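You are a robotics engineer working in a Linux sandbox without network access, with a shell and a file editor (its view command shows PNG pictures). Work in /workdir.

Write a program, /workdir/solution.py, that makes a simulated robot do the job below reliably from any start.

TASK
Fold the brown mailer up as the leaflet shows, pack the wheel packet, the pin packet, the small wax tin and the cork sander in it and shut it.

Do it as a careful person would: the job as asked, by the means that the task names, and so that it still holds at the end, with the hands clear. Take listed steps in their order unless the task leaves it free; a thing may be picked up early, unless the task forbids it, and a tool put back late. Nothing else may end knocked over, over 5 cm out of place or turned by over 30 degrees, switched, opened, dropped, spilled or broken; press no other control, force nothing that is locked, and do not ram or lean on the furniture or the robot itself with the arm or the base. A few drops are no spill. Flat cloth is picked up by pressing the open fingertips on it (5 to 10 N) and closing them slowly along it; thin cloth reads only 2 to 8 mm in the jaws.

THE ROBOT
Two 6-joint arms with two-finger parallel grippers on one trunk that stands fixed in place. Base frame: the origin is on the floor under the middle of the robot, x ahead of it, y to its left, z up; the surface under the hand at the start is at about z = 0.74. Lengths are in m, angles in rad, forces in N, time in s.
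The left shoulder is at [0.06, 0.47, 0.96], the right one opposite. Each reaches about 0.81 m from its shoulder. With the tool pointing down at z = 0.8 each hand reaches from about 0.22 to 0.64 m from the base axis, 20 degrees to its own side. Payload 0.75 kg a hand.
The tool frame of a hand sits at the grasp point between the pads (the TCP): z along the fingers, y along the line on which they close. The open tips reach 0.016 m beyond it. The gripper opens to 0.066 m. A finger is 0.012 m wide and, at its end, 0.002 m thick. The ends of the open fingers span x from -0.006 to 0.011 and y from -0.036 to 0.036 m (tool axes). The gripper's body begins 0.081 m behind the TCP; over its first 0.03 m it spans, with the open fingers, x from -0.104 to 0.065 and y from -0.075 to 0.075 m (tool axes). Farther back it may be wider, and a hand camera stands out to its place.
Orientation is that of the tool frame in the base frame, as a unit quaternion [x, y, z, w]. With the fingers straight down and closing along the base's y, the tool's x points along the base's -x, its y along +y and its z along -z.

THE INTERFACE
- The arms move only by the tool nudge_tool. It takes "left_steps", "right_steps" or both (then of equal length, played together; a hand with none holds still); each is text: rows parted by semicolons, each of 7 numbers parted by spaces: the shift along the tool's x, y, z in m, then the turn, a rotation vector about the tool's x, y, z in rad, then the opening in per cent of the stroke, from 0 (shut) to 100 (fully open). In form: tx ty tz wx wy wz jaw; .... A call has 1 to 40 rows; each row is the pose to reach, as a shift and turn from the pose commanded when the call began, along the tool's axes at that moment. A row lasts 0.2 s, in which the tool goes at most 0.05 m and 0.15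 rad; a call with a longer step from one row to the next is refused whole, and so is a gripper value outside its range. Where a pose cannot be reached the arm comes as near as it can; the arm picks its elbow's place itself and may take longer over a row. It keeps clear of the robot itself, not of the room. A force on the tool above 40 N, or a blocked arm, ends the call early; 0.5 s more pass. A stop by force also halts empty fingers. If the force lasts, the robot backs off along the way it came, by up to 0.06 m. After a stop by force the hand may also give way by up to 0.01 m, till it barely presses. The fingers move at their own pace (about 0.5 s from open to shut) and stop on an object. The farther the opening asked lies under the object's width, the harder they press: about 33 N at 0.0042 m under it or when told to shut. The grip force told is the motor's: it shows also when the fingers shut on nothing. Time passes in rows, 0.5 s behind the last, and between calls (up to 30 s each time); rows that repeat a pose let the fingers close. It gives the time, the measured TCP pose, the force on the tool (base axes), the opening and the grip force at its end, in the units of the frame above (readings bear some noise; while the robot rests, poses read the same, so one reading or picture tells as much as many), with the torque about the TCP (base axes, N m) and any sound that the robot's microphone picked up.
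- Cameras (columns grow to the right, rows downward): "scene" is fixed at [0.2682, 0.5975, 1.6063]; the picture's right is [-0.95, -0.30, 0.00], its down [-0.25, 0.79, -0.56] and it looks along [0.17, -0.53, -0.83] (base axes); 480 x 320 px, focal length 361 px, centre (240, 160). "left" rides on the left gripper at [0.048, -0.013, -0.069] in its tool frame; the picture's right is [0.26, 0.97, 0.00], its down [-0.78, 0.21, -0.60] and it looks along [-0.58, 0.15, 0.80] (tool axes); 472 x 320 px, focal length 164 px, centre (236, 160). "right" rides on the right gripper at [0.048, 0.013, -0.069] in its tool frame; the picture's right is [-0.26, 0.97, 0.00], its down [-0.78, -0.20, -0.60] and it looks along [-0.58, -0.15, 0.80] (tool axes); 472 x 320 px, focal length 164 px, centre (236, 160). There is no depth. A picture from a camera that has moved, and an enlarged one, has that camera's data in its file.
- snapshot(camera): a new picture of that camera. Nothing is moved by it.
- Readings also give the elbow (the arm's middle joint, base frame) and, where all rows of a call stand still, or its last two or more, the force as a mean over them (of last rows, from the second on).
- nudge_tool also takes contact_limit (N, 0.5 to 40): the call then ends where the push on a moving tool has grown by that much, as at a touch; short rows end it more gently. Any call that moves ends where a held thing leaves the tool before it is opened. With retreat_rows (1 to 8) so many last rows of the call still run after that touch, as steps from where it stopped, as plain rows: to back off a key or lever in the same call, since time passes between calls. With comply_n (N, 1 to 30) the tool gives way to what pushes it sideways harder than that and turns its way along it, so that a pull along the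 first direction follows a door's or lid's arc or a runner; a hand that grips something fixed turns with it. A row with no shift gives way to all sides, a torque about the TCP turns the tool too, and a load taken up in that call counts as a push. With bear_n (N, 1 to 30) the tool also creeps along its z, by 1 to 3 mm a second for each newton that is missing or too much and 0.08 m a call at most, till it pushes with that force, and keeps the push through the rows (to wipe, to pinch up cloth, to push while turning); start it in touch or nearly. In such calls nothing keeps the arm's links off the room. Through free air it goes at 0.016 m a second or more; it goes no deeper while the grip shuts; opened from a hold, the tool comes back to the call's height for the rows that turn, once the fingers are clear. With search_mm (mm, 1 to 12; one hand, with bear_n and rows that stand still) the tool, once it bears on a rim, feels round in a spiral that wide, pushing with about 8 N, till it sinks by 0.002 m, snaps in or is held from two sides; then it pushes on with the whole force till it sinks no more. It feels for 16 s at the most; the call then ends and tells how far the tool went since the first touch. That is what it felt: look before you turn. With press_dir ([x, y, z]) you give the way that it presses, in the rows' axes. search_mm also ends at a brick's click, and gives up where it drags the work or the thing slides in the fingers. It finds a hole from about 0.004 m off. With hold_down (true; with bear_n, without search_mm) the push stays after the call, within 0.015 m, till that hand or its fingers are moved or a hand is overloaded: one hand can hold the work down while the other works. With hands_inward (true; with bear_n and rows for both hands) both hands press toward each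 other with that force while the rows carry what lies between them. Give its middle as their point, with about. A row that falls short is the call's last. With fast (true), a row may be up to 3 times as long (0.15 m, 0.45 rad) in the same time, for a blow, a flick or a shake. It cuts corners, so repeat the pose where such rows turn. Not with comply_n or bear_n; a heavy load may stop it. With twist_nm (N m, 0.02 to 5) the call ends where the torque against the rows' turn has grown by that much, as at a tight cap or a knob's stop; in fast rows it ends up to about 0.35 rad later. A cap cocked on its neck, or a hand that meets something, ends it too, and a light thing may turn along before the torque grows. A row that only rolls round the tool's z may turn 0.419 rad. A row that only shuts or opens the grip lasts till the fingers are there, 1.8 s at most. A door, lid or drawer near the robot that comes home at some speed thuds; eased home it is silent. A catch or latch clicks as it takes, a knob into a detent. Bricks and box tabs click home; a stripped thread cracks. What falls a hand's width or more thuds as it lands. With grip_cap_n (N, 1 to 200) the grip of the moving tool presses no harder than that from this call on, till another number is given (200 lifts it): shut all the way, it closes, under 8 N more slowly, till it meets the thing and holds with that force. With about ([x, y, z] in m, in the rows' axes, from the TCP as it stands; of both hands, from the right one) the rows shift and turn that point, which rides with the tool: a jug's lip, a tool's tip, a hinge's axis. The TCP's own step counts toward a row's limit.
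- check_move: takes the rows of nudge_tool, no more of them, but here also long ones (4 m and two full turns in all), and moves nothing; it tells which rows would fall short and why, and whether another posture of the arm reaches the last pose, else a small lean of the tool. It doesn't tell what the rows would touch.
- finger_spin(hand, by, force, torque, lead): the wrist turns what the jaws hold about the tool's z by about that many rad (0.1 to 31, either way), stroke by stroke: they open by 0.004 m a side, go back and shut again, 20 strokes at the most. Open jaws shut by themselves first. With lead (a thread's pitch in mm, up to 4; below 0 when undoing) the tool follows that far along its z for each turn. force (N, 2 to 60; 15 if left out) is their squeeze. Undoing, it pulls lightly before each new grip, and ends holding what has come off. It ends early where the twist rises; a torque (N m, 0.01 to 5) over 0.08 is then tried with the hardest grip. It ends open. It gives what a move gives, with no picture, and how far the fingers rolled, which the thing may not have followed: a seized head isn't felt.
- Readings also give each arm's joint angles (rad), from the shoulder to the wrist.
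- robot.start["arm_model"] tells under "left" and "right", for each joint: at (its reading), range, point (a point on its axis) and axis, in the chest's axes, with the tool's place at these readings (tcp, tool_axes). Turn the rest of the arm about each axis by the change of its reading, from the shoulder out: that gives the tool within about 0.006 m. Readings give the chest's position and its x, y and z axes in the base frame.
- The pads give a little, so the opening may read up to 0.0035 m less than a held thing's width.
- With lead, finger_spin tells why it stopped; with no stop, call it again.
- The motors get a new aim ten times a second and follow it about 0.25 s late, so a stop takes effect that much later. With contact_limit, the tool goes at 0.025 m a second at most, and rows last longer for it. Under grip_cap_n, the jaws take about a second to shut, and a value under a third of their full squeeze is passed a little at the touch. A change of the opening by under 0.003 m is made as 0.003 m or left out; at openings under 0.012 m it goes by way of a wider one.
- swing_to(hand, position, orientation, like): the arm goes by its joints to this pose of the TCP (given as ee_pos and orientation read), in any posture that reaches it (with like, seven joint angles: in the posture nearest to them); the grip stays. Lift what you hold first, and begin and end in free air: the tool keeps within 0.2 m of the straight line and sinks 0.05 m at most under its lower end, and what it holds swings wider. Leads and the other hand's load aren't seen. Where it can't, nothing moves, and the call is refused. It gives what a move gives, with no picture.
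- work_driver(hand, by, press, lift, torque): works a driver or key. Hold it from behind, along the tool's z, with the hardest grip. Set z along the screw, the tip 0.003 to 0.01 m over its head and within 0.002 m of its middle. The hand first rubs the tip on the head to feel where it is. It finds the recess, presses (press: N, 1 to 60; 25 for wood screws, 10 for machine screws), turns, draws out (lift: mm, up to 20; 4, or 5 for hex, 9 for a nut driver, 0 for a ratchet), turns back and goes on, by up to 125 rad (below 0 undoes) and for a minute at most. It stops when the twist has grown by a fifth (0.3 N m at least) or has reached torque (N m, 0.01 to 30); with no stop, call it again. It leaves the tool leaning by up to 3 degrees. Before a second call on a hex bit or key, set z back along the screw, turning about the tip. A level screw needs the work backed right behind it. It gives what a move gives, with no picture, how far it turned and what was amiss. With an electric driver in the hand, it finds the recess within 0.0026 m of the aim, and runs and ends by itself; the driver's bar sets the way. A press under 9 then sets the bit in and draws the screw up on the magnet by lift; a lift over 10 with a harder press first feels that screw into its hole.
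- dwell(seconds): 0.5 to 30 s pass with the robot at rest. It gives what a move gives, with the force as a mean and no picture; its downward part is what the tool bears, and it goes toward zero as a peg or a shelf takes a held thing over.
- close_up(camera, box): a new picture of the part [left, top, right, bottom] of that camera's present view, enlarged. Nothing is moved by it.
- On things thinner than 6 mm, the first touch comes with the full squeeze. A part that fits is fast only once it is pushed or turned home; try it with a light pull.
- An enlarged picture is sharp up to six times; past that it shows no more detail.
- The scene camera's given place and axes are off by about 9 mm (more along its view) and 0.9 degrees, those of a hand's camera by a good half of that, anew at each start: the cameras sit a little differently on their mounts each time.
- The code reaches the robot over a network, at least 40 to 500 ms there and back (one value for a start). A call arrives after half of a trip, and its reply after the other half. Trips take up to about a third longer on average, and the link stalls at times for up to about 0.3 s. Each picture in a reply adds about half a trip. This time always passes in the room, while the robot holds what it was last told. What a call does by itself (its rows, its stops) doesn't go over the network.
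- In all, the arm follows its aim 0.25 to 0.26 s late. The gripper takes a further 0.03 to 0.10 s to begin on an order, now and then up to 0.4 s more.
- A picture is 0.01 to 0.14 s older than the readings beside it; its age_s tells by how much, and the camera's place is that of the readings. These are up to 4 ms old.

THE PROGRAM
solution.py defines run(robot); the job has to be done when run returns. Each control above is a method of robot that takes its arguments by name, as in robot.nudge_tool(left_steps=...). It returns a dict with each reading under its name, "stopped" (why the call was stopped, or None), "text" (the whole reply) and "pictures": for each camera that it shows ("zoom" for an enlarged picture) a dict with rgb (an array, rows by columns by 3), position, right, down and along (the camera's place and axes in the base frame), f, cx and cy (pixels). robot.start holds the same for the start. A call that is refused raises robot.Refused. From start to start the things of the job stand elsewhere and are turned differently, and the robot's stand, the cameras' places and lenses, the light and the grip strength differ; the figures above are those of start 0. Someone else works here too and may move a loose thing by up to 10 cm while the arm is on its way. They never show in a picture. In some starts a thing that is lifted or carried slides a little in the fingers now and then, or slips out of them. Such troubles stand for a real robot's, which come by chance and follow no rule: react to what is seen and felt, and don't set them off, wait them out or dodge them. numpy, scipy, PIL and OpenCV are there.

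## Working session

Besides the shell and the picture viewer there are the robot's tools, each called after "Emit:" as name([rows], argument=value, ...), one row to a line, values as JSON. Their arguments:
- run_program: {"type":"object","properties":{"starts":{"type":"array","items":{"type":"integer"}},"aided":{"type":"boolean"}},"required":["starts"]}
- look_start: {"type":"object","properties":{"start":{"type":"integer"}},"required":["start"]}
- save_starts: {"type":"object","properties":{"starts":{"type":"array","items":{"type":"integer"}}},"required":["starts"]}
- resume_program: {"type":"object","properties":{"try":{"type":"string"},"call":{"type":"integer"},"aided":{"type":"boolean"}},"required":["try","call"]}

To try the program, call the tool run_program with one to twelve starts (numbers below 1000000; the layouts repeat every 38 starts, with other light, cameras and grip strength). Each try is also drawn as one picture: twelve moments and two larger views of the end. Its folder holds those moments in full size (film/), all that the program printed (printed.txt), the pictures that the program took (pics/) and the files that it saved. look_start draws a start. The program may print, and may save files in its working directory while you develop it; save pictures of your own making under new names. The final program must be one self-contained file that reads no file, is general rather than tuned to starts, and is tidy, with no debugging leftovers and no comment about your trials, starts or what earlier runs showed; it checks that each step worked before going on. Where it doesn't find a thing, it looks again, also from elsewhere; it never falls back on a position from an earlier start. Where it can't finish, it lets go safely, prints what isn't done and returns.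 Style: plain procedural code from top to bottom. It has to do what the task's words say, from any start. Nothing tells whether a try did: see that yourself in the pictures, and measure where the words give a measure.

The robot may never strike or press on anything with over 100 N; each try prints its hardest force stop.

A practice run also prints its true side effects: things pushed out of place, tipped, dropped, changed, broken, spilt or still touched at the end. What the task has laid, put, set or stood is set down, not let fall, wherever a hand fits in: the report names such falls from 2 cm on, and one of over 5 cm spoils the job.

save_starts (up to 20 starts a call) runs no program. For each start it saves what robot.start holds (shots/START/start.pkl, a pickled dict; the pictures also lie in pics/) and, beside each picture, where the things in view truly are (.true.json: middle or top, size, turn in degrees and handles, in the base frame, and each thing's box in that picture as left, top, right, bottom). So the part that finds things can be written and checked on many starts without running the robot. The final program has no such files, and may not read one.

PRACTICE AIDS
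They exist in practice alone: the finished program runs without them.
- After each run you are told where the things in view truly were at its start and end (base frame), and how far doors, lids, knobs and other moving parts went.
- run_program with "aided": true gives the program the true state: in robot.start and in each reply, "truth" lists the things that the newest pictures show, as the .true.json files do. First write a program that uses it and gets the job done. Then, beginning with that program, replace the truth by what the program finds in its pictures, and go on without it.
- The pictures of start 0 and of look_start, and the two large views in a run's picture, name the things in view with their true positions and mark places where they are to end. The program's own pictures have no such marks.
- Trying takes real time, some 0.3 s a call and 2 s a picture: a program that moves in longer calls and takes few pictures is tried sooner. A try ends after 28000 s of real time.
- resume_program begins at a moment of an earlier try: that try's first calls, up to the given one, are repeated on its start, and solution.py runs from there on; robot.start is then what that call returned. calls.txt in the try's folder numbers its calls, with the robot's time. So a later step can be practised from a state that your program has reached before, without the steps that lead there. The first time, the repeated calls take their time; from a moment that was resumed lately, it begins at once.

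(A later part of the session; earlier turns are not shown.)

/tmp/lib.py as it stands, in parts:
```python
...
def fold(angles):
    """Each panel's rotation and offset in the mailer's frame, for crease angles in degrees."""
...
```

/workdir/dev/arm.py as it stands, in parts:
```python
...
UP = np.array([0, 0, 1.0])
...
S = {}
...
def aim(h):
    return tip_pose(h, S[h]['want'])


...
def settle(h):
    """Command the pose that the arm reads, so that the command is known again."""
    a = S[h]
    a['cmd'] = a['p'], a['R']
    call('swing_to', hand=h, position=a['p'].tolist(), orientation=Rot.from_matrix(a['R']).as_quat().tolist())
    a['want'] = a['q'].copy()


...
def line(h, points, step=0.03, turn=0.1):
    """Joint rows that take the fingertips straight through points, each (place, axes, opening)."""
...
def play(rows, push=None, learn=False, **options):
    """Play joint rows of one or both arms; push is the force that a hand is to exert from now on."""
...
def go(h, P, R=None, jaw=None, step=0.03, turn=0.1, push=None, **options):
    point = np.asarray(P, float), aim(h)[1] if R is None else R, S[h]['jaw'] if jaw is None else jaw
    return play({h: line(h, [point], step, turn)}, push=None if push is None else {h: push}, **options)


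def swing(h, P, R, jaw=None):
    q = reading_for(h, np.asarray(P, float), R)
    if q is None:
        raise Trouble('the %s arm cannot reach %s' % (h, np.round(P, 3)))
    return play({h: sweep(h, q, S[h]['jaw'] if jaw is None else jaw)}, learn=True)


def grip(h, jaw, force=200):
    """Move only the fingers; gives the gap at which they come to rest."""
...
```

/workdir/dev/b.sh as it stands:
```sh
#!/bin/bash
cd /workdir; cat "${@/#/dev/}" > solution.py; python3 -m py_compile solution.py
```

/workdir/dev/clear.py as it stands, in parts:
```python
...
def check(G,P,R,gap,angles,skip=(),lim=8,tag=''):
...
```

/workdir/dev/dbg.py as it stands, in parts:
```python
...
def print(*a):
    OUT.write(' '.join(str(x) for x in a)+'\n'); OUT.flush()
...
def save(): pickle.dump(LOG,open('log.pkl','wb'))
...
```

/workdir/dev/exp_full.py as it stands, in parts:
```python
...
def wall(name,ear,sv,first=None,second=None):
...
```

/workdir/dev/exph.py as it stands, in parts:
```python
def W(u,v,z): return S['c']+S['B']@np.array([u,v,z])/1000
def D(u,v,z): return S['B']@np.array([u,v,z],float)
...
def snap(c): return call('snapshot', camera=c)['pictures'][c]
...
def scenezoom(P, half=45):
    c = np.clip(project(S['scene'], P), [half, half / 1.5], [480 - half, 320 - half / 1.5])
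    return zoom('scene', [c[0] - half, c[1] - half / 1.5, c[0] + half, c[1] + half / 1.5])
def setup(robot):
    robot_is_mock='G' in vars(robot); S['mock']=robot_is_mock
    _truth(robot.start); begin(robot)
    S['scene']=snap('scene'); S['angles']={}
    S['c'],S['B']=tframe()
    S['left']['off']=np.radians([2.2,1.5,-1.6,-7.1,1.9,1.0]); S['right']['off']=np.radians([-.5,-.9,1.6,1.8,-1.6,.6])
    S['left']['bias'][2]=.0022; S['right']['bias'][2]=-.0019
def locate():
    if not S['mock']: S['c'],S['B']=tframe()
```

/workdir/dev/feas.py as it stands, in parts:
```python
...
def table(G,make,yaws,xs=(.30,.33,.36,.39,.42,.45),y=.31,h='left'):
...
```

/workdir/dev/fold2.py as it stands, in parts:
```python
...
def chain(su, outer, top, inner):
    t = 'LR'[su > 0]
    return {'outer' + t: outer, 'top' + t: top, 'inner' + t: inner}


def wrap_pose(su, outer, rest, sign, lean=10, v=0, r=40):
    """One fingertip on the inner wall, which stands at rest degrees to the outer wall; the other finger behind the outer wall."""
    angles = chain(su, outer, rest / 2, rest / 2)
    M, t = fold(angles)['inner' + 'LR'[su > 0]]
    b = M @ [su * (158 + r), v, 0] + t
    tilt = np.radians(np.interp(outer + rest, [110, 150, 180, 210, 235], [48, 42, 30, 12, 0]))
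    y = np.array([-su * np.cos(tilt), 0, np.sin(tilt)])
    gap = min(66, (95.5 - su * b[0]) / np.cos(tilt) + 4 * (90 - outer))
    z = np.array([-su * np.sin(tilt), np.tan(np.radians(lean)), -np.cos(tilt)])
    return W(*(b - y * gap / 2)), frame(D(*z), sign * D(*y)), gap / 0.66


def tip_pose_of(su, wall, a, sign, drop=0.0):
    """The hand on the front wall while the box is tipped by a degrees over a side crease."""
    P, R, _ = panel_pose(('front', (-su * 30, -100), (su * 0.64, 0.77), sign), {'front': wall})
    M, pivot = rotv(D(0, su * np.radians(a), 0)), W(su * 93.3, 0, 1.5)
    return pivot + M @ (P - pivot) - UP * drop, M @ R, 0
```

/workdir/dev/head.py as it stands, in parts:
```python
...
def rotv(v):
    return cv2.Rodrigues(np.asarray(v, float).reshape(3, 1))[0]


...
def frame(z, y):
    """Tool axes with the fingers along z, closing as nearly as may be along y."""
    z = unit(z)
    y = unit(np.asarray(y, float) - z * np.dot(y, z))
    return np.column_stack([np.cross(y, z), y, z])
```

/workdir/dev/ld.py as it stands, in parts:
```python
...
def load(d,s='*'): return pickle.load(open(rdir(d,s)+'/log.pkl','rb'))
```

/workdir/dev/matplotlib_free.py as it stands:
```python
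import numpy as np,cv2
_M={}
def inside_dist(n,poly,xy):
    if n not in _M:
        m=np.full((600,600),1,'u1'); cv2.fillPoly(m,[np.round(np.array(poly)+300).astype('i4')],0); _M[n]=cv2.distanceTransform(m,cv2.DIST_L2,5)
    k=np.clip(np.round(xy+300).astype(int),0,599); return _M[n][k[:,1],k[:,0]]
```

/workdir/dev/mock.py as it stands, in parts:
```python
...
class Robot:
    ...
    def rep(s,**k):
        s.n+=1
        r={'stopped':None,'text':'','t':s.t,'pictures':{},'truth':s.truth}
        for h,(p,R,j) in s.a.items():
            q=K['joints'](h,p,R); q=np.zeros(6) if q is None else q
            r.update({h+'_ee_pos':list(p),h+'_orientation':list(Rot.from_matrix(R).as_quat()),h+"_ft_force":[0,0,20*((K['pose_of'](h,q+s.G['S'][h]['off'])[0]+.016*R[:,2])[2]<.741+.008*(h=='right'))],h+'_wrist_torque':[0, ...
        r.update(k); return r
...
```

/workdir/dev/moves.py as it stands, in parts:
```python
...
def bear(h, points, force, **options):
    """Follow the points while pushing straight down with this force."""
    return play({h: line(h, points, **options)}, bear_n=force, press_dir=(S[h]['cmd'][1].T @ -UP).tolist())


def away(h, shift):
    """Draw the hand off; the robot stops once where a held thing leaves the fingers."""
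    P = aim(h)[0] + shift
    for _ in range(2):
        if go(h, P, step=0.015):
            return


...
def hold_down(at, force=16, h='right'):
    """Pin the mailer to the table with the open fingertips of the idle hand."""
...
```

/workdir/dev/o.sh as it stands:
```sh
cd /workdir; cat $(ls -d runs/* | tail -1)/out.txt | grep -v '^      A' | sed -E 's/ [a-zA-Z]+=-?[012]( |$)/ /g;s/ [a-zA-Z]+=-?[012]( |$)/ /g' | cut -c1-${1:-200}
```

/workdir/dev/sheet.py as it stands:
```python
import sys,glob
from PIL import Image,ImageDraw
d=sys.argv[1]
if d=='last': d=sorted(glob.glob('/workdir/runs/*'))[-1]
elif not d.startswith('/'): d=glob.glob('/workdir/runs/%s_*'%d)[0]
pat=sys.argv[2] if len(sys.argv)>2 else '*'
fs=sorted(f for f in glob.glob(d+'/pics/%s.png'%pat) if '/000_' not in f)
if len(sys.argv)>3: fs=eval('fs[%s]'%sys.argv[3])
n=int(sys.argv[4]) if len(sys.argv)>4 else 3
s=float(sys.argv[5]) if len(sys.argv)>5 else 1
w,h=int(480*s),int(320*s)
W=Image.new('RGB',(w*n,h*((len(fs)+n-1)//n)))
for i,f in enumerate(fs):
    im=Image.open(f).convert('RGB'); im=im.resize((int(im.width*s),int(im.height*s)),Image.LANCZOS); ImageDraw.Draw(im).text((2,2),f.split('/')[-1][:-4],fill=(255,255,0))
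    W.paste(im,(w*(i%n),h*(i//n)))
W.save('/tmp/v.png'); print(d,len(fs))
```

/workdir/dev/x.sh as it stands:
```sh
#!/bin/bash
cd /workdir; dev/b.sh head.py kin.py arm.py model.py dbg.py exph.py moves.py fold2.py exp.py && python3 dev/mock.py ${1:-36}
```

```bash
cd /workdir; dev/o.sh 260; python3 dev/sheet.py last '*zoom*' -10: 4 0.8
```

```text
#6 loose l [-92.   -2.4  18.3] F [-0. -0.  3.] g11.2 | box [ 1. -1.  1.] -130.0 0 back=92 earBL=90 earBR=-10 earFL=90 front=88 innerL=111 outerL=90 topL=69 
#8 leaning l [-93.6  37.4  20.4] F [-3.  1.  3.] g11.5 | box [-1. 22.  3.] -136.0 1 back=92 earBL=90 earBR=-10 front=82 innerL=112 lid=3 outerL=90 topL=68 wingR=5
#10 cap l [-94.   37.8  20.4] F [-2. -0.  4.] g10.8 | box [-2. 23.  3.] -135.0 1 back=92 earBL=90 earBR=-10 front=82 innerL=112 lid=4 outerL=90 topL=68 wingR=6
#12 bear l [-93.7  40.3  17.9] F [ 2. -5. 11.] g10.2 | box [-2. 23.  2.] -135.0 0 back=92 earBL=90 earBR=-10 front=82 innerL=112 lid=4 outerL=90 topL=68 wingR=8
#14 bear l [-94.2  42.5  17.2] F [ 1. -5. 11.] g10.2 | box [-2. 25.  2.] -135.0 0 back=92 earBL=90 earBR=-10 front=82 innerL=112 lid=5 outerL=90 topL=68 wingR=9
#16 bear l [-94.4  43.1  16.9] F [ 3. -7. 19.] g10.2 | box [-2. 25.  2.] -135.0 0 back=92 earBL=90 earBR=-10 front=82 innerL=112 lid=5 outerL=90 topL=68 wingR=9
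#18 bear l [-94.5  43.6  16.7] F [ 4. -7. 21.] g10.2 | box [-2. 25.  2.] -135.0 0 back=92 earBL=90 earBR=-10 front=82 innerL=112 lid=5 outerL=90 topL=68 wingR=9
#20 bear l [-94.5  47.   15.1] F [ 5. -8. 25.] g10.4 | box [-3. 26.  2.] -135.0 0 back=92 earBL=90 earBR=-10 front=82 innerL=112 lid=5 outerL=90 topL=68 wingR=9
#22 bear l [-94.4  50.   12.3] F [ 6. -3. 25.] g9.9 | box [-3. 26.  2.] -134.0 0 back=92 earBL=90 earBR=-10 front=82 innerL=112 lid=5 outerL=90 topL=68 wingR=9
#26 off l [-96.8  48.2  90.7] F [-3.  3. -3.] g33.2 | box [-25.  20.  46.] -138.0 13 back=91 earBL=90 earBR=-10 front=82 innerL=82 outerL=90 topL=66 
/workdir/runs/050_start36 10
```

View /tmp/v.png

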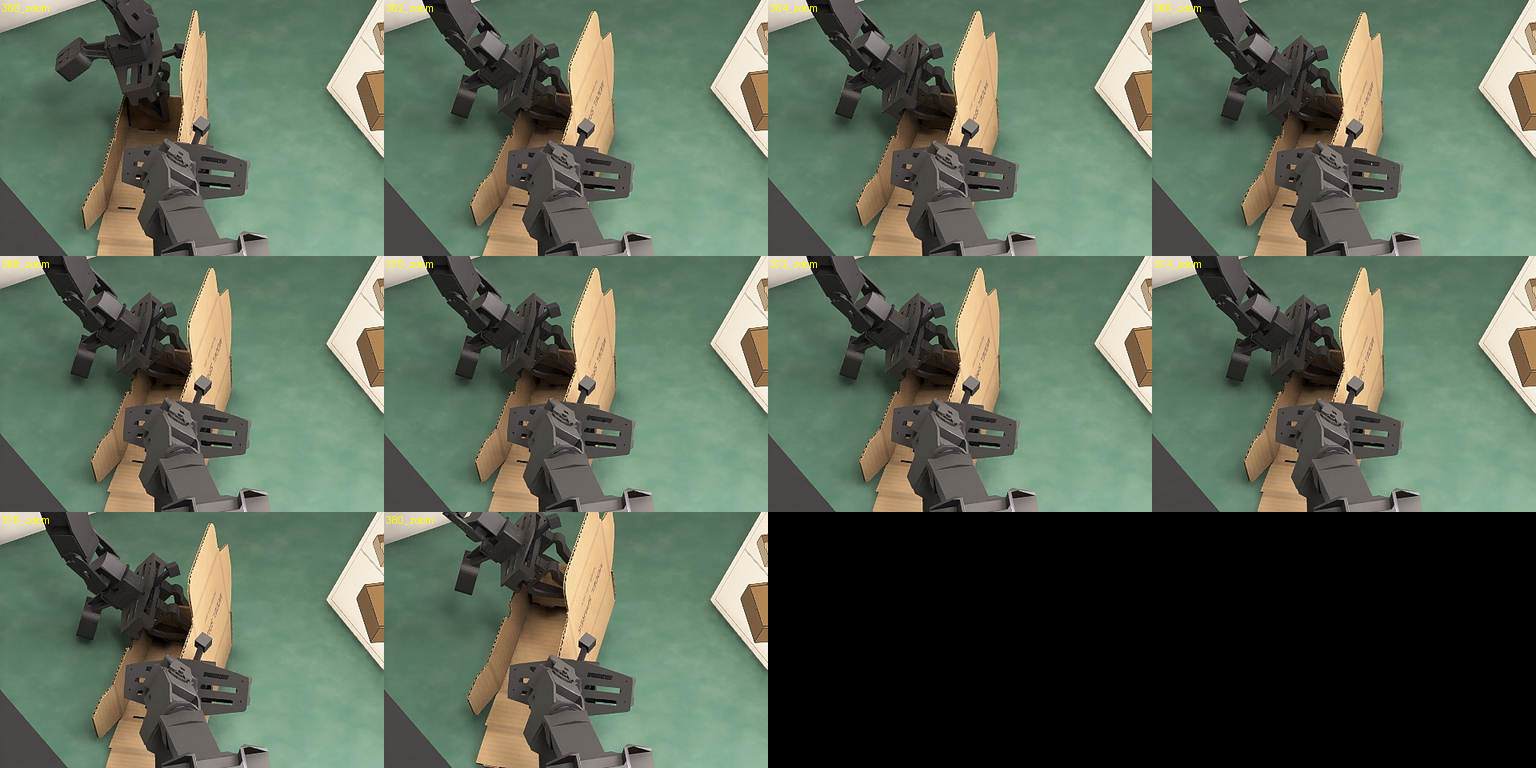

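```bash
cd /workdir; cat dev/ld.py; cat > /tmp/a.py <<'E'
import pickle,sys,numpy as np
for run in ('046','047','048','049','050'):
    L=pickle.load(open(f'/workdir/runs/{run}_start36/log.pkl','rb'))
    last=None
    print(run)
    for i,(n,a,r) in enumerate(L):
        T={t['name']:t for t in r.get('truth',[])}
        try: o,t,w=[T['brown mailer left '+k]['now'] for k in('outer wall','wall top','inner wall')]
        except KeyError: continue
        if last and max(abs(np.array(last)-(o,t,w)))<.3: continue
        last=(o,t,w)
        if o+t+w<150: continue
        d=lambda x:np.array([np.cos(np.radians(x)),np.sin(np.radians(x))])
        p=np.array([93.3,1.5])+58*d(o)+6.7*d(o+t)
        e=p+58.9*d(o+t+w)
        print(i,n[:5],o,t,w,'tab',e.round(1),'lowest corner %.1f'%(e[1]-1.5*abs(d(o+t+w)[0])),'back',T.get('brown mailer back wall',{}).get('now'),'front',T.get('brown mailer front wall',{}).get('now'),'gap',r.get('left_finger_gap'))
E
python3 /tmp/a.py
```

```text
import pickle,glob,sys
def rdir(d,s='*'):
    if d=='last': return sorted(glob.glob('/workdir/runs/*_start%s'%s))[-1]
    return glob.glob('/workdir/runs/%03d_start%s'%(int(d),s))[0]
def load(d,s='*'): return pickle.load(open(rdir(d,s)+'/log.pkl','rb'))
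046
24 nudge 91.6 50.0 11.8 tab [33.8 90. ] lowest corner 88.7 back None front None gap 0.0538
25 nudge 91.5 65.1 15.7 tab [27.3 70. ] lowest corner 68.5 back None front None gap 0.0538
27 nudge 91.5 72.3 27.2 tab [27.5 50.1] lowest corner 48.6 back None front 84.1 gap 0.0486
28 nudge 91.4 69.8 52.4 tab [36.5 29. ] lowest corner 27.8 back None front 84.0 gap 0.0386
29 nudge 90.8 68.2 76.2 tab [52.6 13.5] lowest corner 12.7 back None front 84.1 gap 0.0288
31 nudge 90.5 64.1 93.9 tab [65.2  7.6] lowest corner 7.0 back None front 84.1 gap 0.0211
32 nudge 90.4 65.2 109.6 tab [81.9  3.6] lowest corner 3.4 back None front None gap 0.0116
33 close 90.4 65.3 110.2 tab [82.6  3.5] lowest corner 3.4 back None front None gap None
34 nudge 90.2 65.6 114.2 tab [87.   3.3] lowest corner 3.3 back None front None gap 0.0083
37 nudge 88.1 56.7 95.8 tab [60.8 12. ] lowest corner 11.3 back None front None gap 0.0335
38 nudge 52.4 38.0 63.6 tab [75.7 80. ] lowest corner 78.6 back None front None gap 0.0333
047
0 dwell 90.4 65.5 114.4 tab [87.1  3.3] lowest corner 3.3 back None front None gap 0.0083
9 nudge 90.1 66.9 113.0 tab [87.   3.2] lowest corner 3.2 back None front None gap 0.009
12 nudge 89.3 62.4 106.8 tab [76.4  5. ] lowest corner 4.7 back None front None gap 0.0328
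13 nudge 74.6 39.8 71.3 tab [47.3 57.7] lowest corner 56.2 back None front None gap 0.033
048
50 nudge 90.5 50.1 12.2 tab [35.2 90.7] lowest corner 89.3 back None front None gap 0.0539
51 nudge 90.5 63.6 13.4 tab [29.3 75.2] lowest corner 73.7 back None front 88.4 gap 0.0545
52 nudge 90.5 73.5 23.8 tab [28.  53.4] lowest corner 51.9 back None front 88.4 gap 0.0489
53 nudge 90.5 78.1 40.1 tab [34.6 32.5] lowest corner 31.2 back None front 88.4 gap 0.041
54 nudge 90.4 77.1 67.1 tab [52.2 12.9] lowest corner 12.1 back None front 88.4 gap 0.0293
55 nudge 89.1 74.5 86.5 tab [67.7  6. ] lowest corner 5.5 back None front 88.3 gap 0.0196
56 nudge 89.4 72.7 100.0 tab [79.4  3.2] lowest corner 3.0 back None front 88.3 gap 0.0125
57 nudge 90.1 69.3 110.7 tab [87.  3.] lowest corner 3.0 back None front None gap 0.0085
60 nudge 88.3 64.0 92.8 tab [64.3  9.2] lowest corner 8.5 back None front 88.2 gap 0.0326
61 nudge 51.9 43.3 59.9 tab [75.1 78.6] lowest corner 77.3 back None front None gap 0.0325
049
0 dwell 89.4 72.4 100.5 tab [79.7  3.2] lowest corner 3.0 back None front 88.3 gap 0.0125
1 swing 89.4 72.2 100.9 tab [79.9  3.2] lowest corner 3.0 back None front 88.3 gap 0.0125
2 swing 89.5 71.7 101.5 tab [80.   3.2] lowest corner 3.0 back None front 88.3 gap 0.0123
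4 nudge 89.4 71.5 102.3 tab [80.6  3.2] lowest corner 3.0 back 82.7 front 88.3 gap 0.012
5 nudge 89.5 71.1 103.0 tab [80.9  3.2] lowest corner 3.0 back 82.6 front 88.3 gap 0.0119
7 nudge 89.5 70.9 103.4 tab [81.1  3.2] lowest corner 3.0 back 82.6 front 88.3 gap 0.0118
8 nudge 89.6 70.3 104.5 tab [81.7  3.2] lowest corner 3.0 back 91.5 front 88.3 gap 0.0116
11 nudge 89.7 69.2 107.4 tab [83.6  3.1] lowest corner 3.0 back 91.5 front 88.3 gap 0.0127
14 nudge 89.8 69.5 108.5 tab [85.  3.] lowest corner 3.0 back 91.5 front 88.3 gap 0.0118
21 nudge 90.0 69.4 110.7 tab [87.1  3. ] lowest corner 3.0 back 91.5 front 88.3 gap 0.0102
050
0 dwell 90.0 69.4 110.7 tab [87.1  3. ] lowest corner 3.0 back 91.5 front 88.2 gap 0.0095
4 nudge 90.0 68.7 111.1 tab [86.9  3. ] lowest corner 3.0 back 91.5 front 88.2 gap 0.0112
6 nudge 90.1 68.2 111.8 tab [87.1  3.1] lowest corner 3.1 back 91.5 front 82.4 gap 0.0115
23 nudge 89.9 66.1 95.6 tab [68.7  6.3] lowest corner 5.9 back 91.4 front 82.1 gap 0.033
24 nudge 89.7 65.7 83.8 tab [57.4 11.7] lowest corner 10.9 back 91.3 front 82.2 gap 0.0332
25 close 89.7 65.6 81.6 tab [55.4 13. ] lowest corner 12.1 back 91.3 front 82.2 gap None
```

```bash
cd /workdir; cat runs/049_start36/out.txt | cut -c1-200; ls runs/010_start0/pics | head -50
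```

```text
#11 nudged l [-91.8  -3.7  31.3] F [-1. -0.  7.] g11.6 | box [ 1. -2.  2.] -124.0 0 back=92 earBL=90 earBR=-10 earFL=90 front=88 innerL=105 outerL=90 topL=70 wingL=1 wingR=10
    back=92 front=88
#14 down l [-92.8  -2.6  29.2] F [-1.  2.  3.] g12.7 | box [-0. -9.  2.] -129.0 0 back=92 earBL=90 earBR=-10 earFL=90 front=88 innerL=107 outerL=90 topL=69 wingL=1 wingR=2
    back=92 front=88
#17 cap 4 l [-92.9  -2.5  29. ] F [-1.  1.  4.] g11.8 | box [-0. -9.  1.] -129.0 0 back=92 earBL=90 earBR=-10 earFL=90 front=88 innerL=108 outerL=90 topL=70 wingL=1 wingR=2
    back=92 front=88
#21 bear l [-92.2  -3.3  24. ] F [-1.  1.  4.] g11.9 | box [ 0. -9.  1.] -129.0 0 back=92 earBL=90 earBR=-10 earFL=90 front=88 innerL=109 outerL=90 topL=69 wingL=1 wingR=3
    back=92 front=88
#25 cap 10 l [-92.3  -3.5  23.9] F [-0.  0.  5.] g10.2 | box [ 0. -9.  1.] -129.0 0 back=92 earBL=90 earBR=-10 earFL=90 front=88 innerL=111 outerL=90 topL=69 wingL=1 wingR=3
    back=92 front=88
#29 bear l [-92.3  -2.1  19.2] F [ 0. -1.  9.] g10.1 | box [ 0. -9.  1.] -129.0 0 back=92 earBL=90 earBR=-10 earFL=90 front=88 innerL=111 outerL=90 topL=69 wingL=1 wingR=3
    back=92 front=88
#32 cap 200 l [-92.3  -2.1  19.2] F [-1. -1.  8.] g9.7 | box [ 0. -9.  1.] -129.0 0 back=92 earBL=90 earBR=-10 earFL=90 front=88 innerL=111 outerL=90 topL=69 wingL=1 wingR=3
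    back=92 front=88
000_left.json
000_left.png
000_right.json
000_right.png
000_scene.json
000_scene.png
004_scene.json
004_scene.png
005_zoom.json
005_zoom.png
006_zoom.json
006_zoom.png
007_zoom.json
007_zoom.png
008_zoom.json
008_zoom.png
009_zoom.json
009_zoom.png
010_zoom.json
010_zoom.png
016_left.json
016_left.png
022_left.json
022_left.png
028_left.json
028_left.png
034_left.json
034_left.png
040_left.json
040_left.png
046_left.json
046_left.png
052_left.json
052_left.png
058_left.json
058_left.png
064_left.json
064_left.png
070_left.json
070_left.png
076_left.json
076_left.png
082_left.json
082_left.png
089_left.json
089_left.png
095_left.json
095_left.png
101_left.json
101_left.png
```

```bash
cd /workdir
cat runs/048_start36/out.txt | cut -c1-190; head -3 runs/048_start36/calls.txt; wc -l runs/048_start36/calls.txt; cat dev/mock.py dev/clear.py dev/feas.py
```

```text
#7 behind l [-112.1  109.2  112. ] F [-5. 10. -2.] g0.0 | box [0. 0. 1.] -106.0 0 earBL=83 earBR=-10 earFR=-21 wingR=1
#8 nudged l [-112.7   49.6  118.9] F [-4.  9. -2.] g0.0 | box [ 0. -1.  2.] -105.0 0 earBL=83 earBR=-10 earFL=87 earFR=-21 lid=4 wingL=5
#10 off l [-183.    86.4  164. ] F [ 5. -9.  1.] g0.0 | box [-1. -1.  2.] -105.0 0 earBL=83 earBR=-10 earFR=-21 innerL=1 wingL=2 wingR=1
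#20 at wall l [ 29.3 -57.3  45.7] F [1. 1. 2.] g40.0 | box [0. 0. 1.] -105.0 0 back=85 earBL=83 earBR=-10 earFL=87 earFR=-21 front=81 lid=1 wingR=1
#22 gripped l [ 28.2 -56.7  45.3] F [2. 1. 5.] g2.7 | box [-1.  3.  1.] -105.0 0 back=83 earBL=83 earBR=-10 earFL=87 earFR=-21 front=86 lid=1 wingR=1
#23 tip 40 l [-25.9 -57.8 114.8] F [2. 6. 0.] g2.5 | box [-22.   0.  61.] -106.0 34 back=83 earBL=83 earBR=-10 earFL=87 earFR=-21 front=87 lid=1 wingR=1
#24 tip 80 l [-114.   -56.6  131. ] F [ 2. -5.  3.] g2.5 | box [-75.   4.  92.] -108.0 72 back=82 earBR=-10 earFL=88 earFR=-21 front=89 lid=1 outerL=72 wingR=1
#27 down l [ 31.  -54.9  45.6] F [-3. -5.  4.] g2.7 | box [2. 1. 2.] -105.0 0 back=80 earBR=-10 earFL=86 earFR=-21 front=91 lid=1 outerR=1 wingR=1
#28 carried l [ 32.2 -52.5  47.3] F [ 2.  5. -3.] g2.5 | box [2. 2. 2.] -122.0 0 back=80 earBR=-10 earFL=86 earFR=-21 front=91 lid=1 outerR=1 wingR=1
#30 off l [ 64.4 -53.7  82.9] F [-2. -1. -4.] g39.5 | box [3. 3. 1.] -122.0 0 back=80 earBR=-10 earFL=86 earFR=-21 front=89 lid=1 outerR=1 wingR=1
#42 held r [182.9  -0.6   7. ] F [ 3.  1. 13.] g65.9 | box [-4. -0.  2.] -122.0 0 earBR=-10 earFR=-21 innerL=1 topL=1 wingL=1 wingR=1
#43 start l [-145.1  -27.8  206.3] F [-1.  1. -1.] g39.5 | box [0. 0. 2.] -122.0 0 earBR=-10 earFR=-21 innerL=1 topL=1 wingL=1 wingR=1
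#46 behind l [-212.4   -5.    21.6] F [-8.  4. -3.] g65.5 | box [-1.  1.  2.] -123.0 0 earBL=82 earBR=-10 earFL=86 earFR=-21 innerL=1 outerL=34 topL=1
#47 (45, 5) l [-188.    -5.9   55.3] F [-8.  5. -2.] g65.5 | box [-1.  1.  4.] -123.0 2 earBL=82 earBR=-10 earFL=86 earFR=-21 innerL=2 outerL=50 outerR=2 topL=2
#48 (70, 15) l [-135.7   -6.5   87.9] F [-6.  5. -3.] g44.2 | box [-1.  1.  6.] -123.0 3 earBL=86 earBR=-10 earFL=88 innerL=3 outerL=74 outerR=3 topL=4 wingL=1
#49 (88, 30) l [-91.7  -6.4  91.9] F [-7.  4. -2.] g36.0 | box [-1.  1.  7.] -123.0 3 earBL=90 earBR=-10 earFL=90 innerL=12 outerL=90 outerR=3 topL=14 wingL=1
#50 (90, 50) l [-82.1  -6.6  78.7] F [-7.  4. -0.] g48.0 | box [-1.  1.  7.] -123.0 4 earBL=91 earBR=-10 earFL=90 innerL=13 outerL=90 outerR=4 topL=38 wingL=1
#51 (90, 70) l [-78.5  -5.6  67.2] F [-8.  4. -1.] g53.9 | box [-1.  1.  2.] -123.0 0 earBL=92 earBR=-10 earFL=91 innerL=12 outerL=90 topL=50 wingL=1
#52 (90, 90) l [-76.2  -4.7  58.9] F [-7.  3.  2.] g54.5 | box [-1.  1.  1.] -123.0 0 earBL=94 earFL=91 front=88 innerL=13 outerL=90 topL=64 wingL=1
#53 (90, 110) l [-76.4  -3.7  49.8] F [-5.  4.  1.] g48.9 | box [-1.  1.  1.] -123.0 0 earBL=95 earFL=91 front=88 innerL=24 outerL=90 topL=74 wingL=1
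#54 (90, 130) l [-78.5  -3.9  41.9] F [-6.  4.  2.] g41.0 | box [-1.  0.  1.] -122.0 0 earBL=96 earBR=-10 earFL=91 front=88 innerL=40 outerL=90 topL=78
move cut short: stopped in row 6 (left hand): the held thing left the tool; the commanded pose is now the measured one
#55 (90, 150) l [-84.1  -3.2  33.1] F [-0. -0.  1.] g29.3 | box [-1.  0.  2.] -122.0 0 earBL=94 earBR=-10 earFL=90 front=88 innerL=67 outerL=90 topL=77
move cut short: stopped in row 6 (left hand): the held thing left the tool; the commanded pose is now the measured one
#56 (90, 165) l [-89.9  -1.5  31.9] F [-0.  1.  0.] g19.6 | box [-1.  2.  2.] -123.0 0 earBL=89 earBR=-10 earFL=89 front=88 innerL=86 outerL=89 topL=74
#57 (90, 180) l [-93.4   0.3  31.4] F [ 2. -4.  7.] g12.5 | box [-2.  3.  1.] -123.0 0 earBL=89 earBR=-10 earFL=90 front=88 innerL=100 outerL=89 topL=73
#59 squeezed l [-94.6   0.6  31.6] F [ 2. -4.  7.] g8.5 | box [-2.  3.  1.] -123.0 0 earBL=90 earBR=-10 earFL=90 innerL=111 outerL=90 topL=69 wingL=1
#63 off l [-90.1  -4.7 106.4] F [ 0. -1. -4.] g32.5 | box [-2.  2.  2.] -123.0 0 earBL=83 earBR=-10 earFL=87 innerL=60 outerL=52 topL=43 wingL=1
1 1.1 s dwell
2 2.0 s swing_to
3 2.9 s swing_to
278 runs/048_start36/calls.txt
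"""ideal robot for dry runs: python3 dev/mock.py START [run call]"""
import sys,os,pickle,json,runpy,glob,numpy as np
from scipy.spatial.transform import Rotation as Rot
sys.path.insert(0,'/workdir/dev')
K={}; exec(open('/workdir/dev/head.py').read()+open('/workdir/dev/kin.py').read(),K)
from clear import hand
from functools import lru_cache
from matplotlib_free import inside_dist
@lru_cache(None)
def cloud(gap):
    H=hand(gap); H={k:(v[v[:,2]<-28] if k[0]=='f' else v) for k,v in H.items()}
    H={k:v[np.unique(np.round(v/7).astype(int),axis=0,return_index=True)[1]] for k,v in H.items()}
    return np.concatenate(list(H.values())),np.concatenate([[k]*len(v) for k,v in H.items()])
def hits(G,P,R,gap,lim=5):
    S=G['S']
    if 'angles' not in S or 'c' not in S: return {}
    X,nm=cloud(int(gap/4)*4); X=X@(S['B'].T@R).T+S['B'].T@(P-S['c'])*1000; out={}
    if X[:,2].min()>240: return {}
    for n,(Rn,t) in G['fold'](S['angles']).items():
        L=(X-t)@Rn; i=np.where(np.abs(L[:,2]-1.5)<1.5+lim)[0]
        if not len(i): continue
        d=np.hypot(inside_dist(n,G['PANELS'][n][3],L[i,:2]),np.maximum(np.abs(L[i,2]-1.5)-2.5,0))
        if d.min()<lim: out[nm[i[d.argmin()]]+'/'+n]=round(float(d.min()))
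    return out
class Refused(Exception): pass
def where():
    import traceback
    return '>'.join(f.name for f in traceback.extract_stack() if f.filename.endswith('solution.py') and f.name not in('run','play','call'))
class Robot:
    Refused=Refused
    def __init__(s,st):
        s.start=pickle.load(open(f'/workdir/shots/{st}/start.pkl','rb'))
        th={}
        for c in ['scene','left','right']:
            for t in json.load(open(f'/workdir/shots/{st}/pics/000_{c}.true.json'))['things']: th[t['name']]=t
        for n in 'left outer wall,left inner wall,left wall top,right outer wall,right inner wall,right wall top,front wall,back wall,lid,tuck flap,left lid wing,right lid wing,left front ear,left back ear,right front ear,right back ear'.split(','):
            th['brown mailer '+n]={'name':'brown mailer '+n,'now':20.,'centre':[0,0,0],'pivot':[0,0,0]}
        if os.environ.get('BOX'):
            x,y,a=map(float,os.environ['BOX'].split(',')); th['brown mailer'].update(centre=[x,y,.741],yaw=a)
        s.start['truth']=s.truth=list(th.values())
        s.a={h:[np.array(s.start[h+'_ee_pos']),Rot.from_quat(s.start[h+'_orientation']).as_matrix(),100] for h in('left','right')}
        s.t=0; s.n=0; s.bad=0
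    def rep(s,**k):
        s.n+=1
        r={'stopped':None,'text':'','t':s.t,'pictures':{},'truth':s.truth}
        for h,(p,R,j) in s.a.items():
            q=K['joints'](h,p,R); q=np.zeros(6) if q is None else q
            r.update({h+'_ee_pos':list(p),h+'_orientation':list(Rot.from_matrix(R).as_quat()),h+"_ft_force":[0,0,20*((K['pose_of'](h,q+s.G['S'][h]['off'])[0]+.016*R[:,2])[2]<.741+.008*(h=='right'))],h+'_wrist_torque':[0,0,0],h+'_finger_gap':max(j*.00066,.002),h+'_finger_force':0,h+'_joint angles':list(np.insert(q,2,0))})
        r.update(k); return r
    def nudge_tool(s,left_steps=None,right_steps=None,**o):
        stop=None
        for h,st in(('left',left_steps),('right',right_steps)):
            if not st: continue
            rows=np.array([[float(x) for x in r.split()] for r in st.split(';')]); assert len(rows)<=40
            p0,R0,_=s.a[h]; p,R=p0,R0; q0=K['joints'](h,p,R); bad=set(); near={}
            for r in rows:
                p1=p0+R0@r[:3]; R1=R0@Rot.from_rotvec(r[3:6]).as_matrix()
                assert np.linalg.norm(p1-p)<.0501 and Rot.from_matrix(R.T@R1).magnitude()<.1501 and 0<=r[6]<=100
                p,R=p1,R1; q=K['joints'](h,p,R)
                if q is None: bad.add('reach')
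                else:
                    if q[4]<.22: bad.add('singular')
                    if q[4]>2.15 or abs(q[3])>3 or abs(q[5])>3 or q[1]>1.2 or q[2]>3.05 or q[1]<-1.8: bad.add('limit')
                    if q0 is not None and abs(q-q0).max()>.4: bad.add('jump')
                q0=q; TP,TR=K['pose_of'](h,q+s.G['S'][h]['off']) if q is not None else (p,R)
                for c in [(x,y,z) for x,y,z in [(-.11,.02,-.125),(-.11,-.02,-.125),(-.1,.02,-.097),(-.1,-.02,-.097),(.065,0,-.08),(.02,.075,-.074),(.02,-.075,-.074),(-.018,.075,-.074),(-.018,-.075,-.074),(0,.04,-.2),(0,-.04,-.2),(.04,0,-.2),(-.04,0,-.2)]]:
                    w=TP+TR@c
                    if w[2]<.744: bad.add('table')
                    if w[2]<.845 and w[0]<.185: bad.add('platform')
                for k,v in hits(s.G,TP+TR@[.0025,0,.016],TR,r[6]*.66).items(): near[k]=min(v,near.get(k,9))
                if 'contact_limit' in o and (p+.016*R[:,2])[2]<.741: stop='touch'; break
            if near: bad.add(' '.join('%s=%d'%k for k in near.items()))
            if bad and s.bad<int(os.environ.get('N',12)): s.bad+=1; print('call',s.n+1,h,where(),*bad,np.round(p,2),q if q is None else np.round(q,1))
            s.a[h]=[p,R,rows[-1,6]]; s.t+=.2*len(rows)+.8
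        return s.rep(stopped=stop)
    def swing_to(s,hand,position,orientation,**o):
        s.a[hand][:2]=np.array(position),Rot.from_quat(orientation).as_matrix(); return s.rep()
    def dwell(s,seconds): s.t+=seconds; return s.rep()
    def snapshot(s,camera): return s.rep(pictures={camera:s.start['pictures'][camera]})
    def close_up(s,camera,box): return s.rep(pictures={'zoom':s.start['pictures'][camera]})
if __name__=='__main__':
    os.makedirs('/tmp/mock',exist_ok=True); os.chdir('/tmp/mock')
    for st in sys.argv[1:]:
        r=Robot(int(st)); r.G={}; exec(compile(open('/workdir/solution.py').read(),'/workdir/solution.py','exec'),r.G); r.G['run'](r); print('ok',st,r.n,'calls',round(r.t),'s')
"""clearance of the hand model to table and panels, mm, mailer frame"""
import numpy as np,cv2
def _box(x,y,d,n=4):
    g=np.stack(np.meshgrid(*[np.linspace(a,b,max(2,int(abs(b-a)/n)+1)) for a,b in(x,y,d)]),-1).reshape(-1,3); return g
def hand(gap):
    parts={}
    for s,nm in((1,'f+'),(-1,'f-')):
        P=[]
        for d in np.arange(0,90,2.):
            w=5.5+min(d,70)*.307; yi=gap/2+.096*d; yo=gap/2+min(2+.4*d,26)
            P+=[(x,s*y,d) for x in np.linspace(-w,w,7) for y in np.linspace(yi,yo,3)]
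        parts[nm]=np.array(P)
    o=np.array([2.5,0,0])
    parts['rail']=_box((-18,20),(-75,75),(90,115))-o; parts['cam']=_box((20,65),(-23,-3),(88,110))-o
    parts['motor']=_box((-60,22),(-22,22),(115,150),6)-o; parts['lump']=_box((-110,-60),(-21,21),(113,155),6)-o; parts['wrist']=_box((-33,33),(-33,33),(150,250),10)-o
    return {k:v*[1,1,-1] for k,v in parts.items()}
def check(G,P,R,gap,angles,skip=(),lim=8,tag=''):
    S=G['S']; p=S['B'].T@(P-S['c'])*1000; M=S['B'].T@R; F=G['fold'](angles); out=[]
    for k,v in hand(gap).items():
        X=v@M.T+p
        if X[:,2].min()<lim: out.append('%s/table %.0f'%(k,X[:,2].min()))
        Wd=X@S['B'].T/1000+S['c']; m=np.maximum(Wd[:,0]-.175,Wd[:,2]-.83).min()*1000
        if m<25: out.append('%s/platform %.0f'%(k,m))
        if Wd[:,0].max()>.6: out.append('%s/x %.3f'%(k,Wd[:,0].max()))
        for n,(Rn,t) in F.items():
            if n in skip and k[0]=='f': continue
            L=(X-t)@Rn; dz=np.maximum(np.abs(L[:,2]-1.5)-1.5,0); i=np.where(dz<lim)[0]
            if not len(i): continue
            c=np.array(G['PANELS'][n][3],'f4'); lo,hi=c.min(0)-lim,c.max(0)+lim; i=i[((L[i,:2]>lo)&(L[i,:2]<hi)).all(1)]
            if not len(i): continue
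            d=min(np.hypot(max(-cv2.pointPolygonTest(c,(float(L[j,0]),float(L[j,1])),True),0),dz[j]) for j in i)
            if d<lim: out.append('%s/%s %.0f'%(k,n,d))
    q=G['reading_for']('left',P,R)
    print(tag,'q',None if q is None else np.round(q,1),*out)
def load(c=(.42,.36),yaw=-90):
    G={}; exec(''.join(open('/workdir/dev/'+f+'.py').read() for f in 'head kin arm model exph moves fold2'.split()),G)
    G['S'].update(c=np.array([*c,.74]),B=G['rotv']([0,0,np.radians(yaw)]),left=dict(off=np.zeros(6),bias=np.zeros(3)),right=dict(off=np.zeros(6),bias=np.zeros(3)))
    return G
"""station search: joint margins of a hand path given in the mailer frame"""
import sys; sys.path.insert(0,'/workdir/dev')
from clear import *
CORN=np.array([(-.112,.02,-.113),(-.112,-.02,-.113),(-.112,.02,-.155),(-.112,-.02,-.155),(.063,0,-.09),(.063,0,-.11),(0,.075,-.09),(0,-.075,-.09),(0,.075,-.115),(0,-.075,-.115),(0,.04,-.25),(0,-.04,-.25),(.04,0,-.25),(-.04,0,-.25)])
def margins(G,poses,h='left'):
    Q=[G['reading_for'](h,P,R) for P,R,_ in poses]
    if any(q is None for q in Q): return None
    Q=np.array(Q); X=np.concatenate([P+CORN@R.T for P,R,_ in poses])
    return dict(q4=Q[:,4].min(),q5=abs(Q[:,5]).max(),q3=abs(Q[:,3]).max(),jump=abs(np.diff(Q,axis=0)).max(),q1=Q[:,1].max(),q2=Q[:,2].max(),x=(X[:,0]-.4*(X[:,2]-.74)).max(),plat=np.maximum(X[:,0]-.175,X[:,2]-.83).min())
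def ok(m): return m is not None and m['q4']>.3 and m['q5']<2.85 and m['q3']<2.8 and m['jump']<1.5 and m['q1']<1.12 and m['q2']<2.95 and m['x']<.605 and m['plat']>.02
def table(G,make,yaws,xs=(.30,.33,.36,.39,.42,.45),y=.31,h='left'):
    for yaw in yaws:
        row=''
        for x in xs:
            G['S'].update(c=np.array([x,y,.74]),B=G['rotv']([0,0,np.radians(yaw)]))
            m=margins(G,make(),h)
            row+=' %-8s'%('reach' if m is None else 'OK' if ok(m) else ''.join(k for k,b in(('s',m['q4']<=.3),('5',m['q5']>=2.85 or m['jump']>=1.5),('3',m['q3']>=2.8),('1',m['q1']>=1.12),('2',m['q2']>=2.95),('x',m['x']>=.605),('p',m['plat']<=.02)) if b))
        print('%5d'%yaw,row)
```

```bash
cd /workdir; tail -48 runs/048_start36/calls.txt | tr '\n' ';'; python3 - <<'E'
import sys; sys.path.insert(0,'dev')
from ld import *
L=load(48,'36')
print([(i+1,n[:5],round(r.get('t',0),1)) for i,(n,a,r) in enumerate(L)][26:48])
E
```

```text
231 410.5 s nudge_tool;232 415.2 s nudge_tool;233 416.5 s nudge_tool;234 417.8 s nudge_tool;235 419.3 s nudge_tool;236 420.4 s nudge_tool;237 421.3 s nudge_tool;238 424.0 s nudge_tool;239 426.9 s nudge_tool;240 427.1 s close_up;241 431.9 s nudge_tool;242 433.0 s nudge_tool;243 435.3 s nudge_tool;244 436.4 s nudge_tool;245 437.9 s nudge_tool;246 438.1 s close_up;247 439.5 s nudge_tool;248 444.2 s nudge_tool;249 447.7 s nudge_tool;250 450.4 s nudge_tool;251 451.5 s nudge_tool;252 452.5 s nudge_tool;253 453.4 s nudge_tool;254 454.2 s nudge_tool;255 455.1 s nudge_tool;256 456.1 s nudge_tool;257 457.9 s nudge_tool;258 458.1 s close_up;259 463.7 s nudge_tool;260 465.2 s nudge_tool;261 466.7 s nudge_tool;262 468.6 s nudge_tool;263 470.5 s nudge_tool;264 472.4 s nudge_tool;265 474.4 s nudge_tool;266 476.3 s nudge_tool;267 478.2 s nudge_tool;268 480.1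 s nudge_tool;269 482.0 s nudge_tool;270 484.5 s nudge_tool;271 487.1 s nudge_tool;272 489.5 s nudge_tool;273 490.6 s nudge_tool;274 491.4 s nudge_tool;275 491.6 s close_up;276 492.8 s nudge_tool;277 494.7 s nudge_tool;278 494.9 s close_up;[(27, 'nudge', 433.0), (28, 'nudge', 435.3), (29, 'nudge', 436.4), (30, 'nudge', 437.9), (31, 'close', 0), (32, 'nudge', 439.5), (33, 'nudge', 444.2), (34, 'nudge', 447.7), (35, 'nudge', 450.4), (36, 'nudge', 451.5), (37, 'nudge', 452.5), (38, 'nudge', 453.4), (39, 'nudge', 454.2), (40, 'nudge', 455.1), (41, 'nudge', 456.1), (42, 'nudge', 457.9), (43, 'close', 0), (44, 'nudge', 463.7), (45, 'nudge', 465.2), (46, 'nudge', 466.7), (47, 'nudge', 468.6), (48, 'nudge', 470.5)]
```

```bash
cd /workdir; python3 - <<'E'
s=open('dev/fold2.py').read()
a=s.index('def wrap_pose'); b=s.index('def tip_pose_of')
s=s[:a]+'''WRAP = np.array([  # outer wall, top strip, inner wall, the hand's tilt, its lean toward the front, its place along the wall
    (22, 0, 0, 48, 15, 25), (50, 2, 2, 48, 18, 28), (75, 4, 4, 48, 22, 32), (90, 14, 12, 46, 26, 36), (90, 45, 12, 40, 32, 40),
    (90, 65, 15, 32, 38, 42), (90, 75, 30, 20, 43, 42), (90, 77, 55, 8, 47, 42), (90, 75, 80, 0, 50, 42), (90, 72, 100, 0, 50, 42)])


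def wrap_pose(su, outer, top, inner, tilt, lean, v, r=38):
    """One fingertip on the inner wall, the other finger behind the outer wall."""
    M, t = fold(chain(su, outer, top, inner))['inner' + 'LR'[su > 0]]
    b = M @ [su * (158 + r), v, 0] + t
    tilt, lean = np.radians([tilt, lean])
    y = np.array([-su * np.cos(tilt), 0, np.sin(tilt)])
    gap = np.clip((96 - su * b[0]) / np.cos(tilt) + np.interp(inner, [12, 55], [10, 0]), 12, 66)
    z = np.array([-su * np.sin(tilt), np.tan(lean), -np.cos(tilt)])
    return W(*(b - y * gap / 2)), frame(D(*z), D(*y) * -su), gap / 0.66


def stages(table, n):
    """Rows of a table with n steps from each to the next."""
    return [a + (b - a) * k / n for a, b in zip(table, table[1:]) for k in range(1, n + 1)]


'''+s[b:]
open('dev/fold2.py','w').write(s)
E
cat > /tmp/f.py <<'E'
import sys; sys.path.insert(0,'/workdir/dev')
from feas import *
G=load((.41,.31),-122); globals().update(G)
for su,yaws in((-1,range(-60,-181,-15)),(1,range(-30,181,15))):
    print(su); table(G,lambda:[wrap_pose(su,*r) for r in stages(WRAP,3)],yaws)
S.update(c=np.array([.41,.31,.74]),B=rotv([0,0,np.radians(-122)]))
for r in WRAP:
    P,R,j=wrap_pose(-1,*r); check(G,P,R,j*.66,{'back':88,'front':88,'earBL':90,'earFL':90,**chain(-1,*r[:3])},skip=('innerL','outerL','topL'),tag=str(r)+str(np.round(S['B'].T@R[:,0],1)))
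E
python3 /tmp/f.py
```

```text
-1
  -60  reach    532p     53p      53p      53p      53      
  -75  532p     53p      53p      53       53       53      
  -90  53p      53p      53       53       53       53      
 -105  53p      53       3        3        3        3       
 -120  OK       OK       OK       OK       OK       OK      
 -135  OK       OK       OK       OK       1x       reach   
 -150  OK       OK       1        reach    reach    reach   
 -165  OK       1x       reach    reach    reach    reach   
 -180  1x       reach    reach    reach    reach    reach   
1
  -30  reach    reach    reach    reach    reach    reach   
  -15  reach    reach    reach    reach    reach    reach   
    0  reach    reach    reach    reach    reach    reach   
   15  1x       reach    reach    reach    reach    reach   
   30  OK       1x       reach    reach    reach    reach   
   45  OK       OK       OK       1x       reach    reach   
   60  OK       OK       OK       OK       x        1x      
   75  OK       OK       OK       OK       OK       x       
   90  OK       OK       OK       OK       OK       OK      
  105  OK       OK       OK       OK       OK       OK      
  120  p        p        OK       OK       OK       OK      
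  135  2p       p        p        p        OK       OK      
  150  reach    reach    reach    reach    reach    p       
  165  reach    reach    reach    reach    reach    reach   
  180  reach    532p     532p     53p      53p      53p     
[22  0  0 48 15 25][-0.2  1.   0.2] q [-0.3  1.   1.2  0.7  1.5  2.2] cam/x 0.617 wrist/x 0.614
[50  2  2 48 18 28][-0.2  1.   0.2] q [-0.3  0.8  1.4  0.8  1.4  2.1]
[75  4  4 48 22 32][-0.3  0.9  0.3] q [-0.2  0.6  1.6  0.9  1.3  2.1]
[90 14 12 46 26 36][-0.3  0.9  0.3] q [-0.2  0.6  1.8  1.   1.2  2. ]
[90 45 12 40 32 40][-0.3  0.8  0.4] q [-0.1  0.6  1.9  1.1  1.   1.8]
[90 65 15 32 38 42][-0.3  0.8  0.5] q [-0.1  0.5  2.1  1.4  0.8  1.6]
[90 75 30 20 43 42][-0.2  0.7  0.6] q [-0.   0.5  2.2  1.7  0.6  1.2]
[90 77 55  8 47 42][-0.1  0.7  0.7] q [0.1 0.5 2.3 2.2 0.6 0.6] f-/earBL 4
[90 75 80  0 50 42][-0.   0.6  0.8] q [0.1 0.5 2.3 2.5 0.6 0.2] f-/earBL 5 rail/topL 7 rail/innerL 8
[ 90  72 100   0  50  42][-0.   0.6  0.8] q [0.1 0.5 2.3 2.5 0.6 0.2] f-/earBL 5 rail/outerL 7 rail/topL 4 rail/innerL 5
```

```bash
cd /workdir; cat > dev/exp.py <<'E'
def pic(u=-80): scenezoom(W(u,0,40),60)
def look(t):
    pic(); rep(t)
def wrap(su,h='left'):
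    P,R,j=wrap_pose(su,*WRAP[0])
    out=D(su*.05,0,.015)
    swing(h,P+out+UP*.12,R,j); go(h,P+out,learn=True); S['angles'].update(chain(su,np.nan,0,0)); go(h,P,step=.015); rep('behind')
    for k in range(len(WRAP)-1):
        pts=[wrap_pose(su,*r) for r in stages(WRAP[k:k+2],6)]
        if not play({h:line(h,pts)}): play({h:line(h,pts[-1:])})
        rep(str(WRAP[k+1]))
    grip(h,0); look('squeezed')
    grip(h,0,10); rep('cap')
    for f in (10,18,26,30,30):
        bear(h,[(*aim(h),0)]*5,f); rep('bear')
    pic()
    grip(h,0); rep('squeezed'); settle(h)
    grip(h,36); rep('open'); away(h,-aim(h)[1][:,2]*.03+UP*.07); look('off')
def run(robot):
    setup(robot)
    try:
        S['angles']={'back':80,'front':88,'earBL':85,'earFL':85,**chain(-1,35,0,0)}
        hold_down((188,0)); snap('scene'); locate()
        wrap(-1)
    except Trouble as e: print('TROUBLE',e)
    finally:
        save()
E
BOX=.413,.309,-122 dev/x.sh; grep TROUBLE /tmp/mock/out.txt
```

```text
call 14 left wrap>swing f+/flap=0 [0.57 0.52 0.94] [-0.4  0.9  0.8  0.9  1.8  2.4]
call 23 left wrap f-/earBL=1 f-/earFL=3 [0.48 0.39 0.78] [0.  0.5 2.3 2.3 0.5 0.6]
call 24 left wrap f-/earFL=1 f-/earBL=0 [0.48 0.39 0.77] [0.  0.5 2.3 2.6 0.6 0.2]
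call 25 left wrap f-/earFL=3 f-/earBL=1 [0.49 0.4  0.77] [0.  0.5 2.3 2.6 0.6 0.2]
call 26 left wrap>grip f-/earFL=0 f-/earBL=0 [0.49 0.4  0.77] [0.  0.5 2.3 2.6 0.6 0.2]
call 27 left wrap>grip f-/earFL=0 f-/earBL=0 [0.49 0.4  0.77] [0.  0.5 2.3 2.6 0.6 0.2]
call 29 left wrap>grip f-/earFL=0 f-/earBL=0 [0.49 0.4  0.77] [0.  0.5 2.3 2.6 0.6 0.2]
call 30 left wrap>bear f-/earFL=1 f-/earBL=0 [0.49 0.4  0.78] [0.  0.5 2.3 2.6 0.6 0.2]
call 31 left wrap>bear f-/earFL=0 f-/earBL=0 [0.49 0.4  0.77] [0.  0.5 2.3 2.6 0.6 0.2]
call 32 left wrap>bear f-/earFL=1 f-/earBL=0 [0.49 0.4  0.78] [0.  0.5 2.3 2.6 0.6 0.2]
call 33 left wrap>bear f-/earFL=0 f-/earBL=0 [0.49 0.4  0.77] [0.  0.5 2.3 2.6 0.6 0.2]
call 34 left wrap>bear f-/earFL=1 f-/earBL=0 [0.49 0.4  0.78] [0.  0.5 2.3 2.6 0.6 0.2]
ok 36 40 calls 58 s
```

```bash
cd /workdir; sed -i 's/^    swing(h,P+out+UP\*.12,R,j);/    go(h,aim(h)[0]+UP*.1); swing(h,W(su*150,-70,190),R,j); swing(h,P+out+UP*.12,R,j);/' dev/exp.py; BOX=.413,.309,-122 N=2 dev/x.sh; grep TROUBLE /tmp/mock/out.txt
```

```text
call 26 left wrap f-/earBL=1 f-/earFL=4 [0.48 0.39 0.78] [0.  0.5 2.3 2.3 0.5 0.6]
call 27 left wrap f-/earFL=1 f-/earBL=0 [0.48 0.39 0.77] [0.  0.5 2.3 2.6 0.6 0.2]
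ok 36 43 calls 63 s
```

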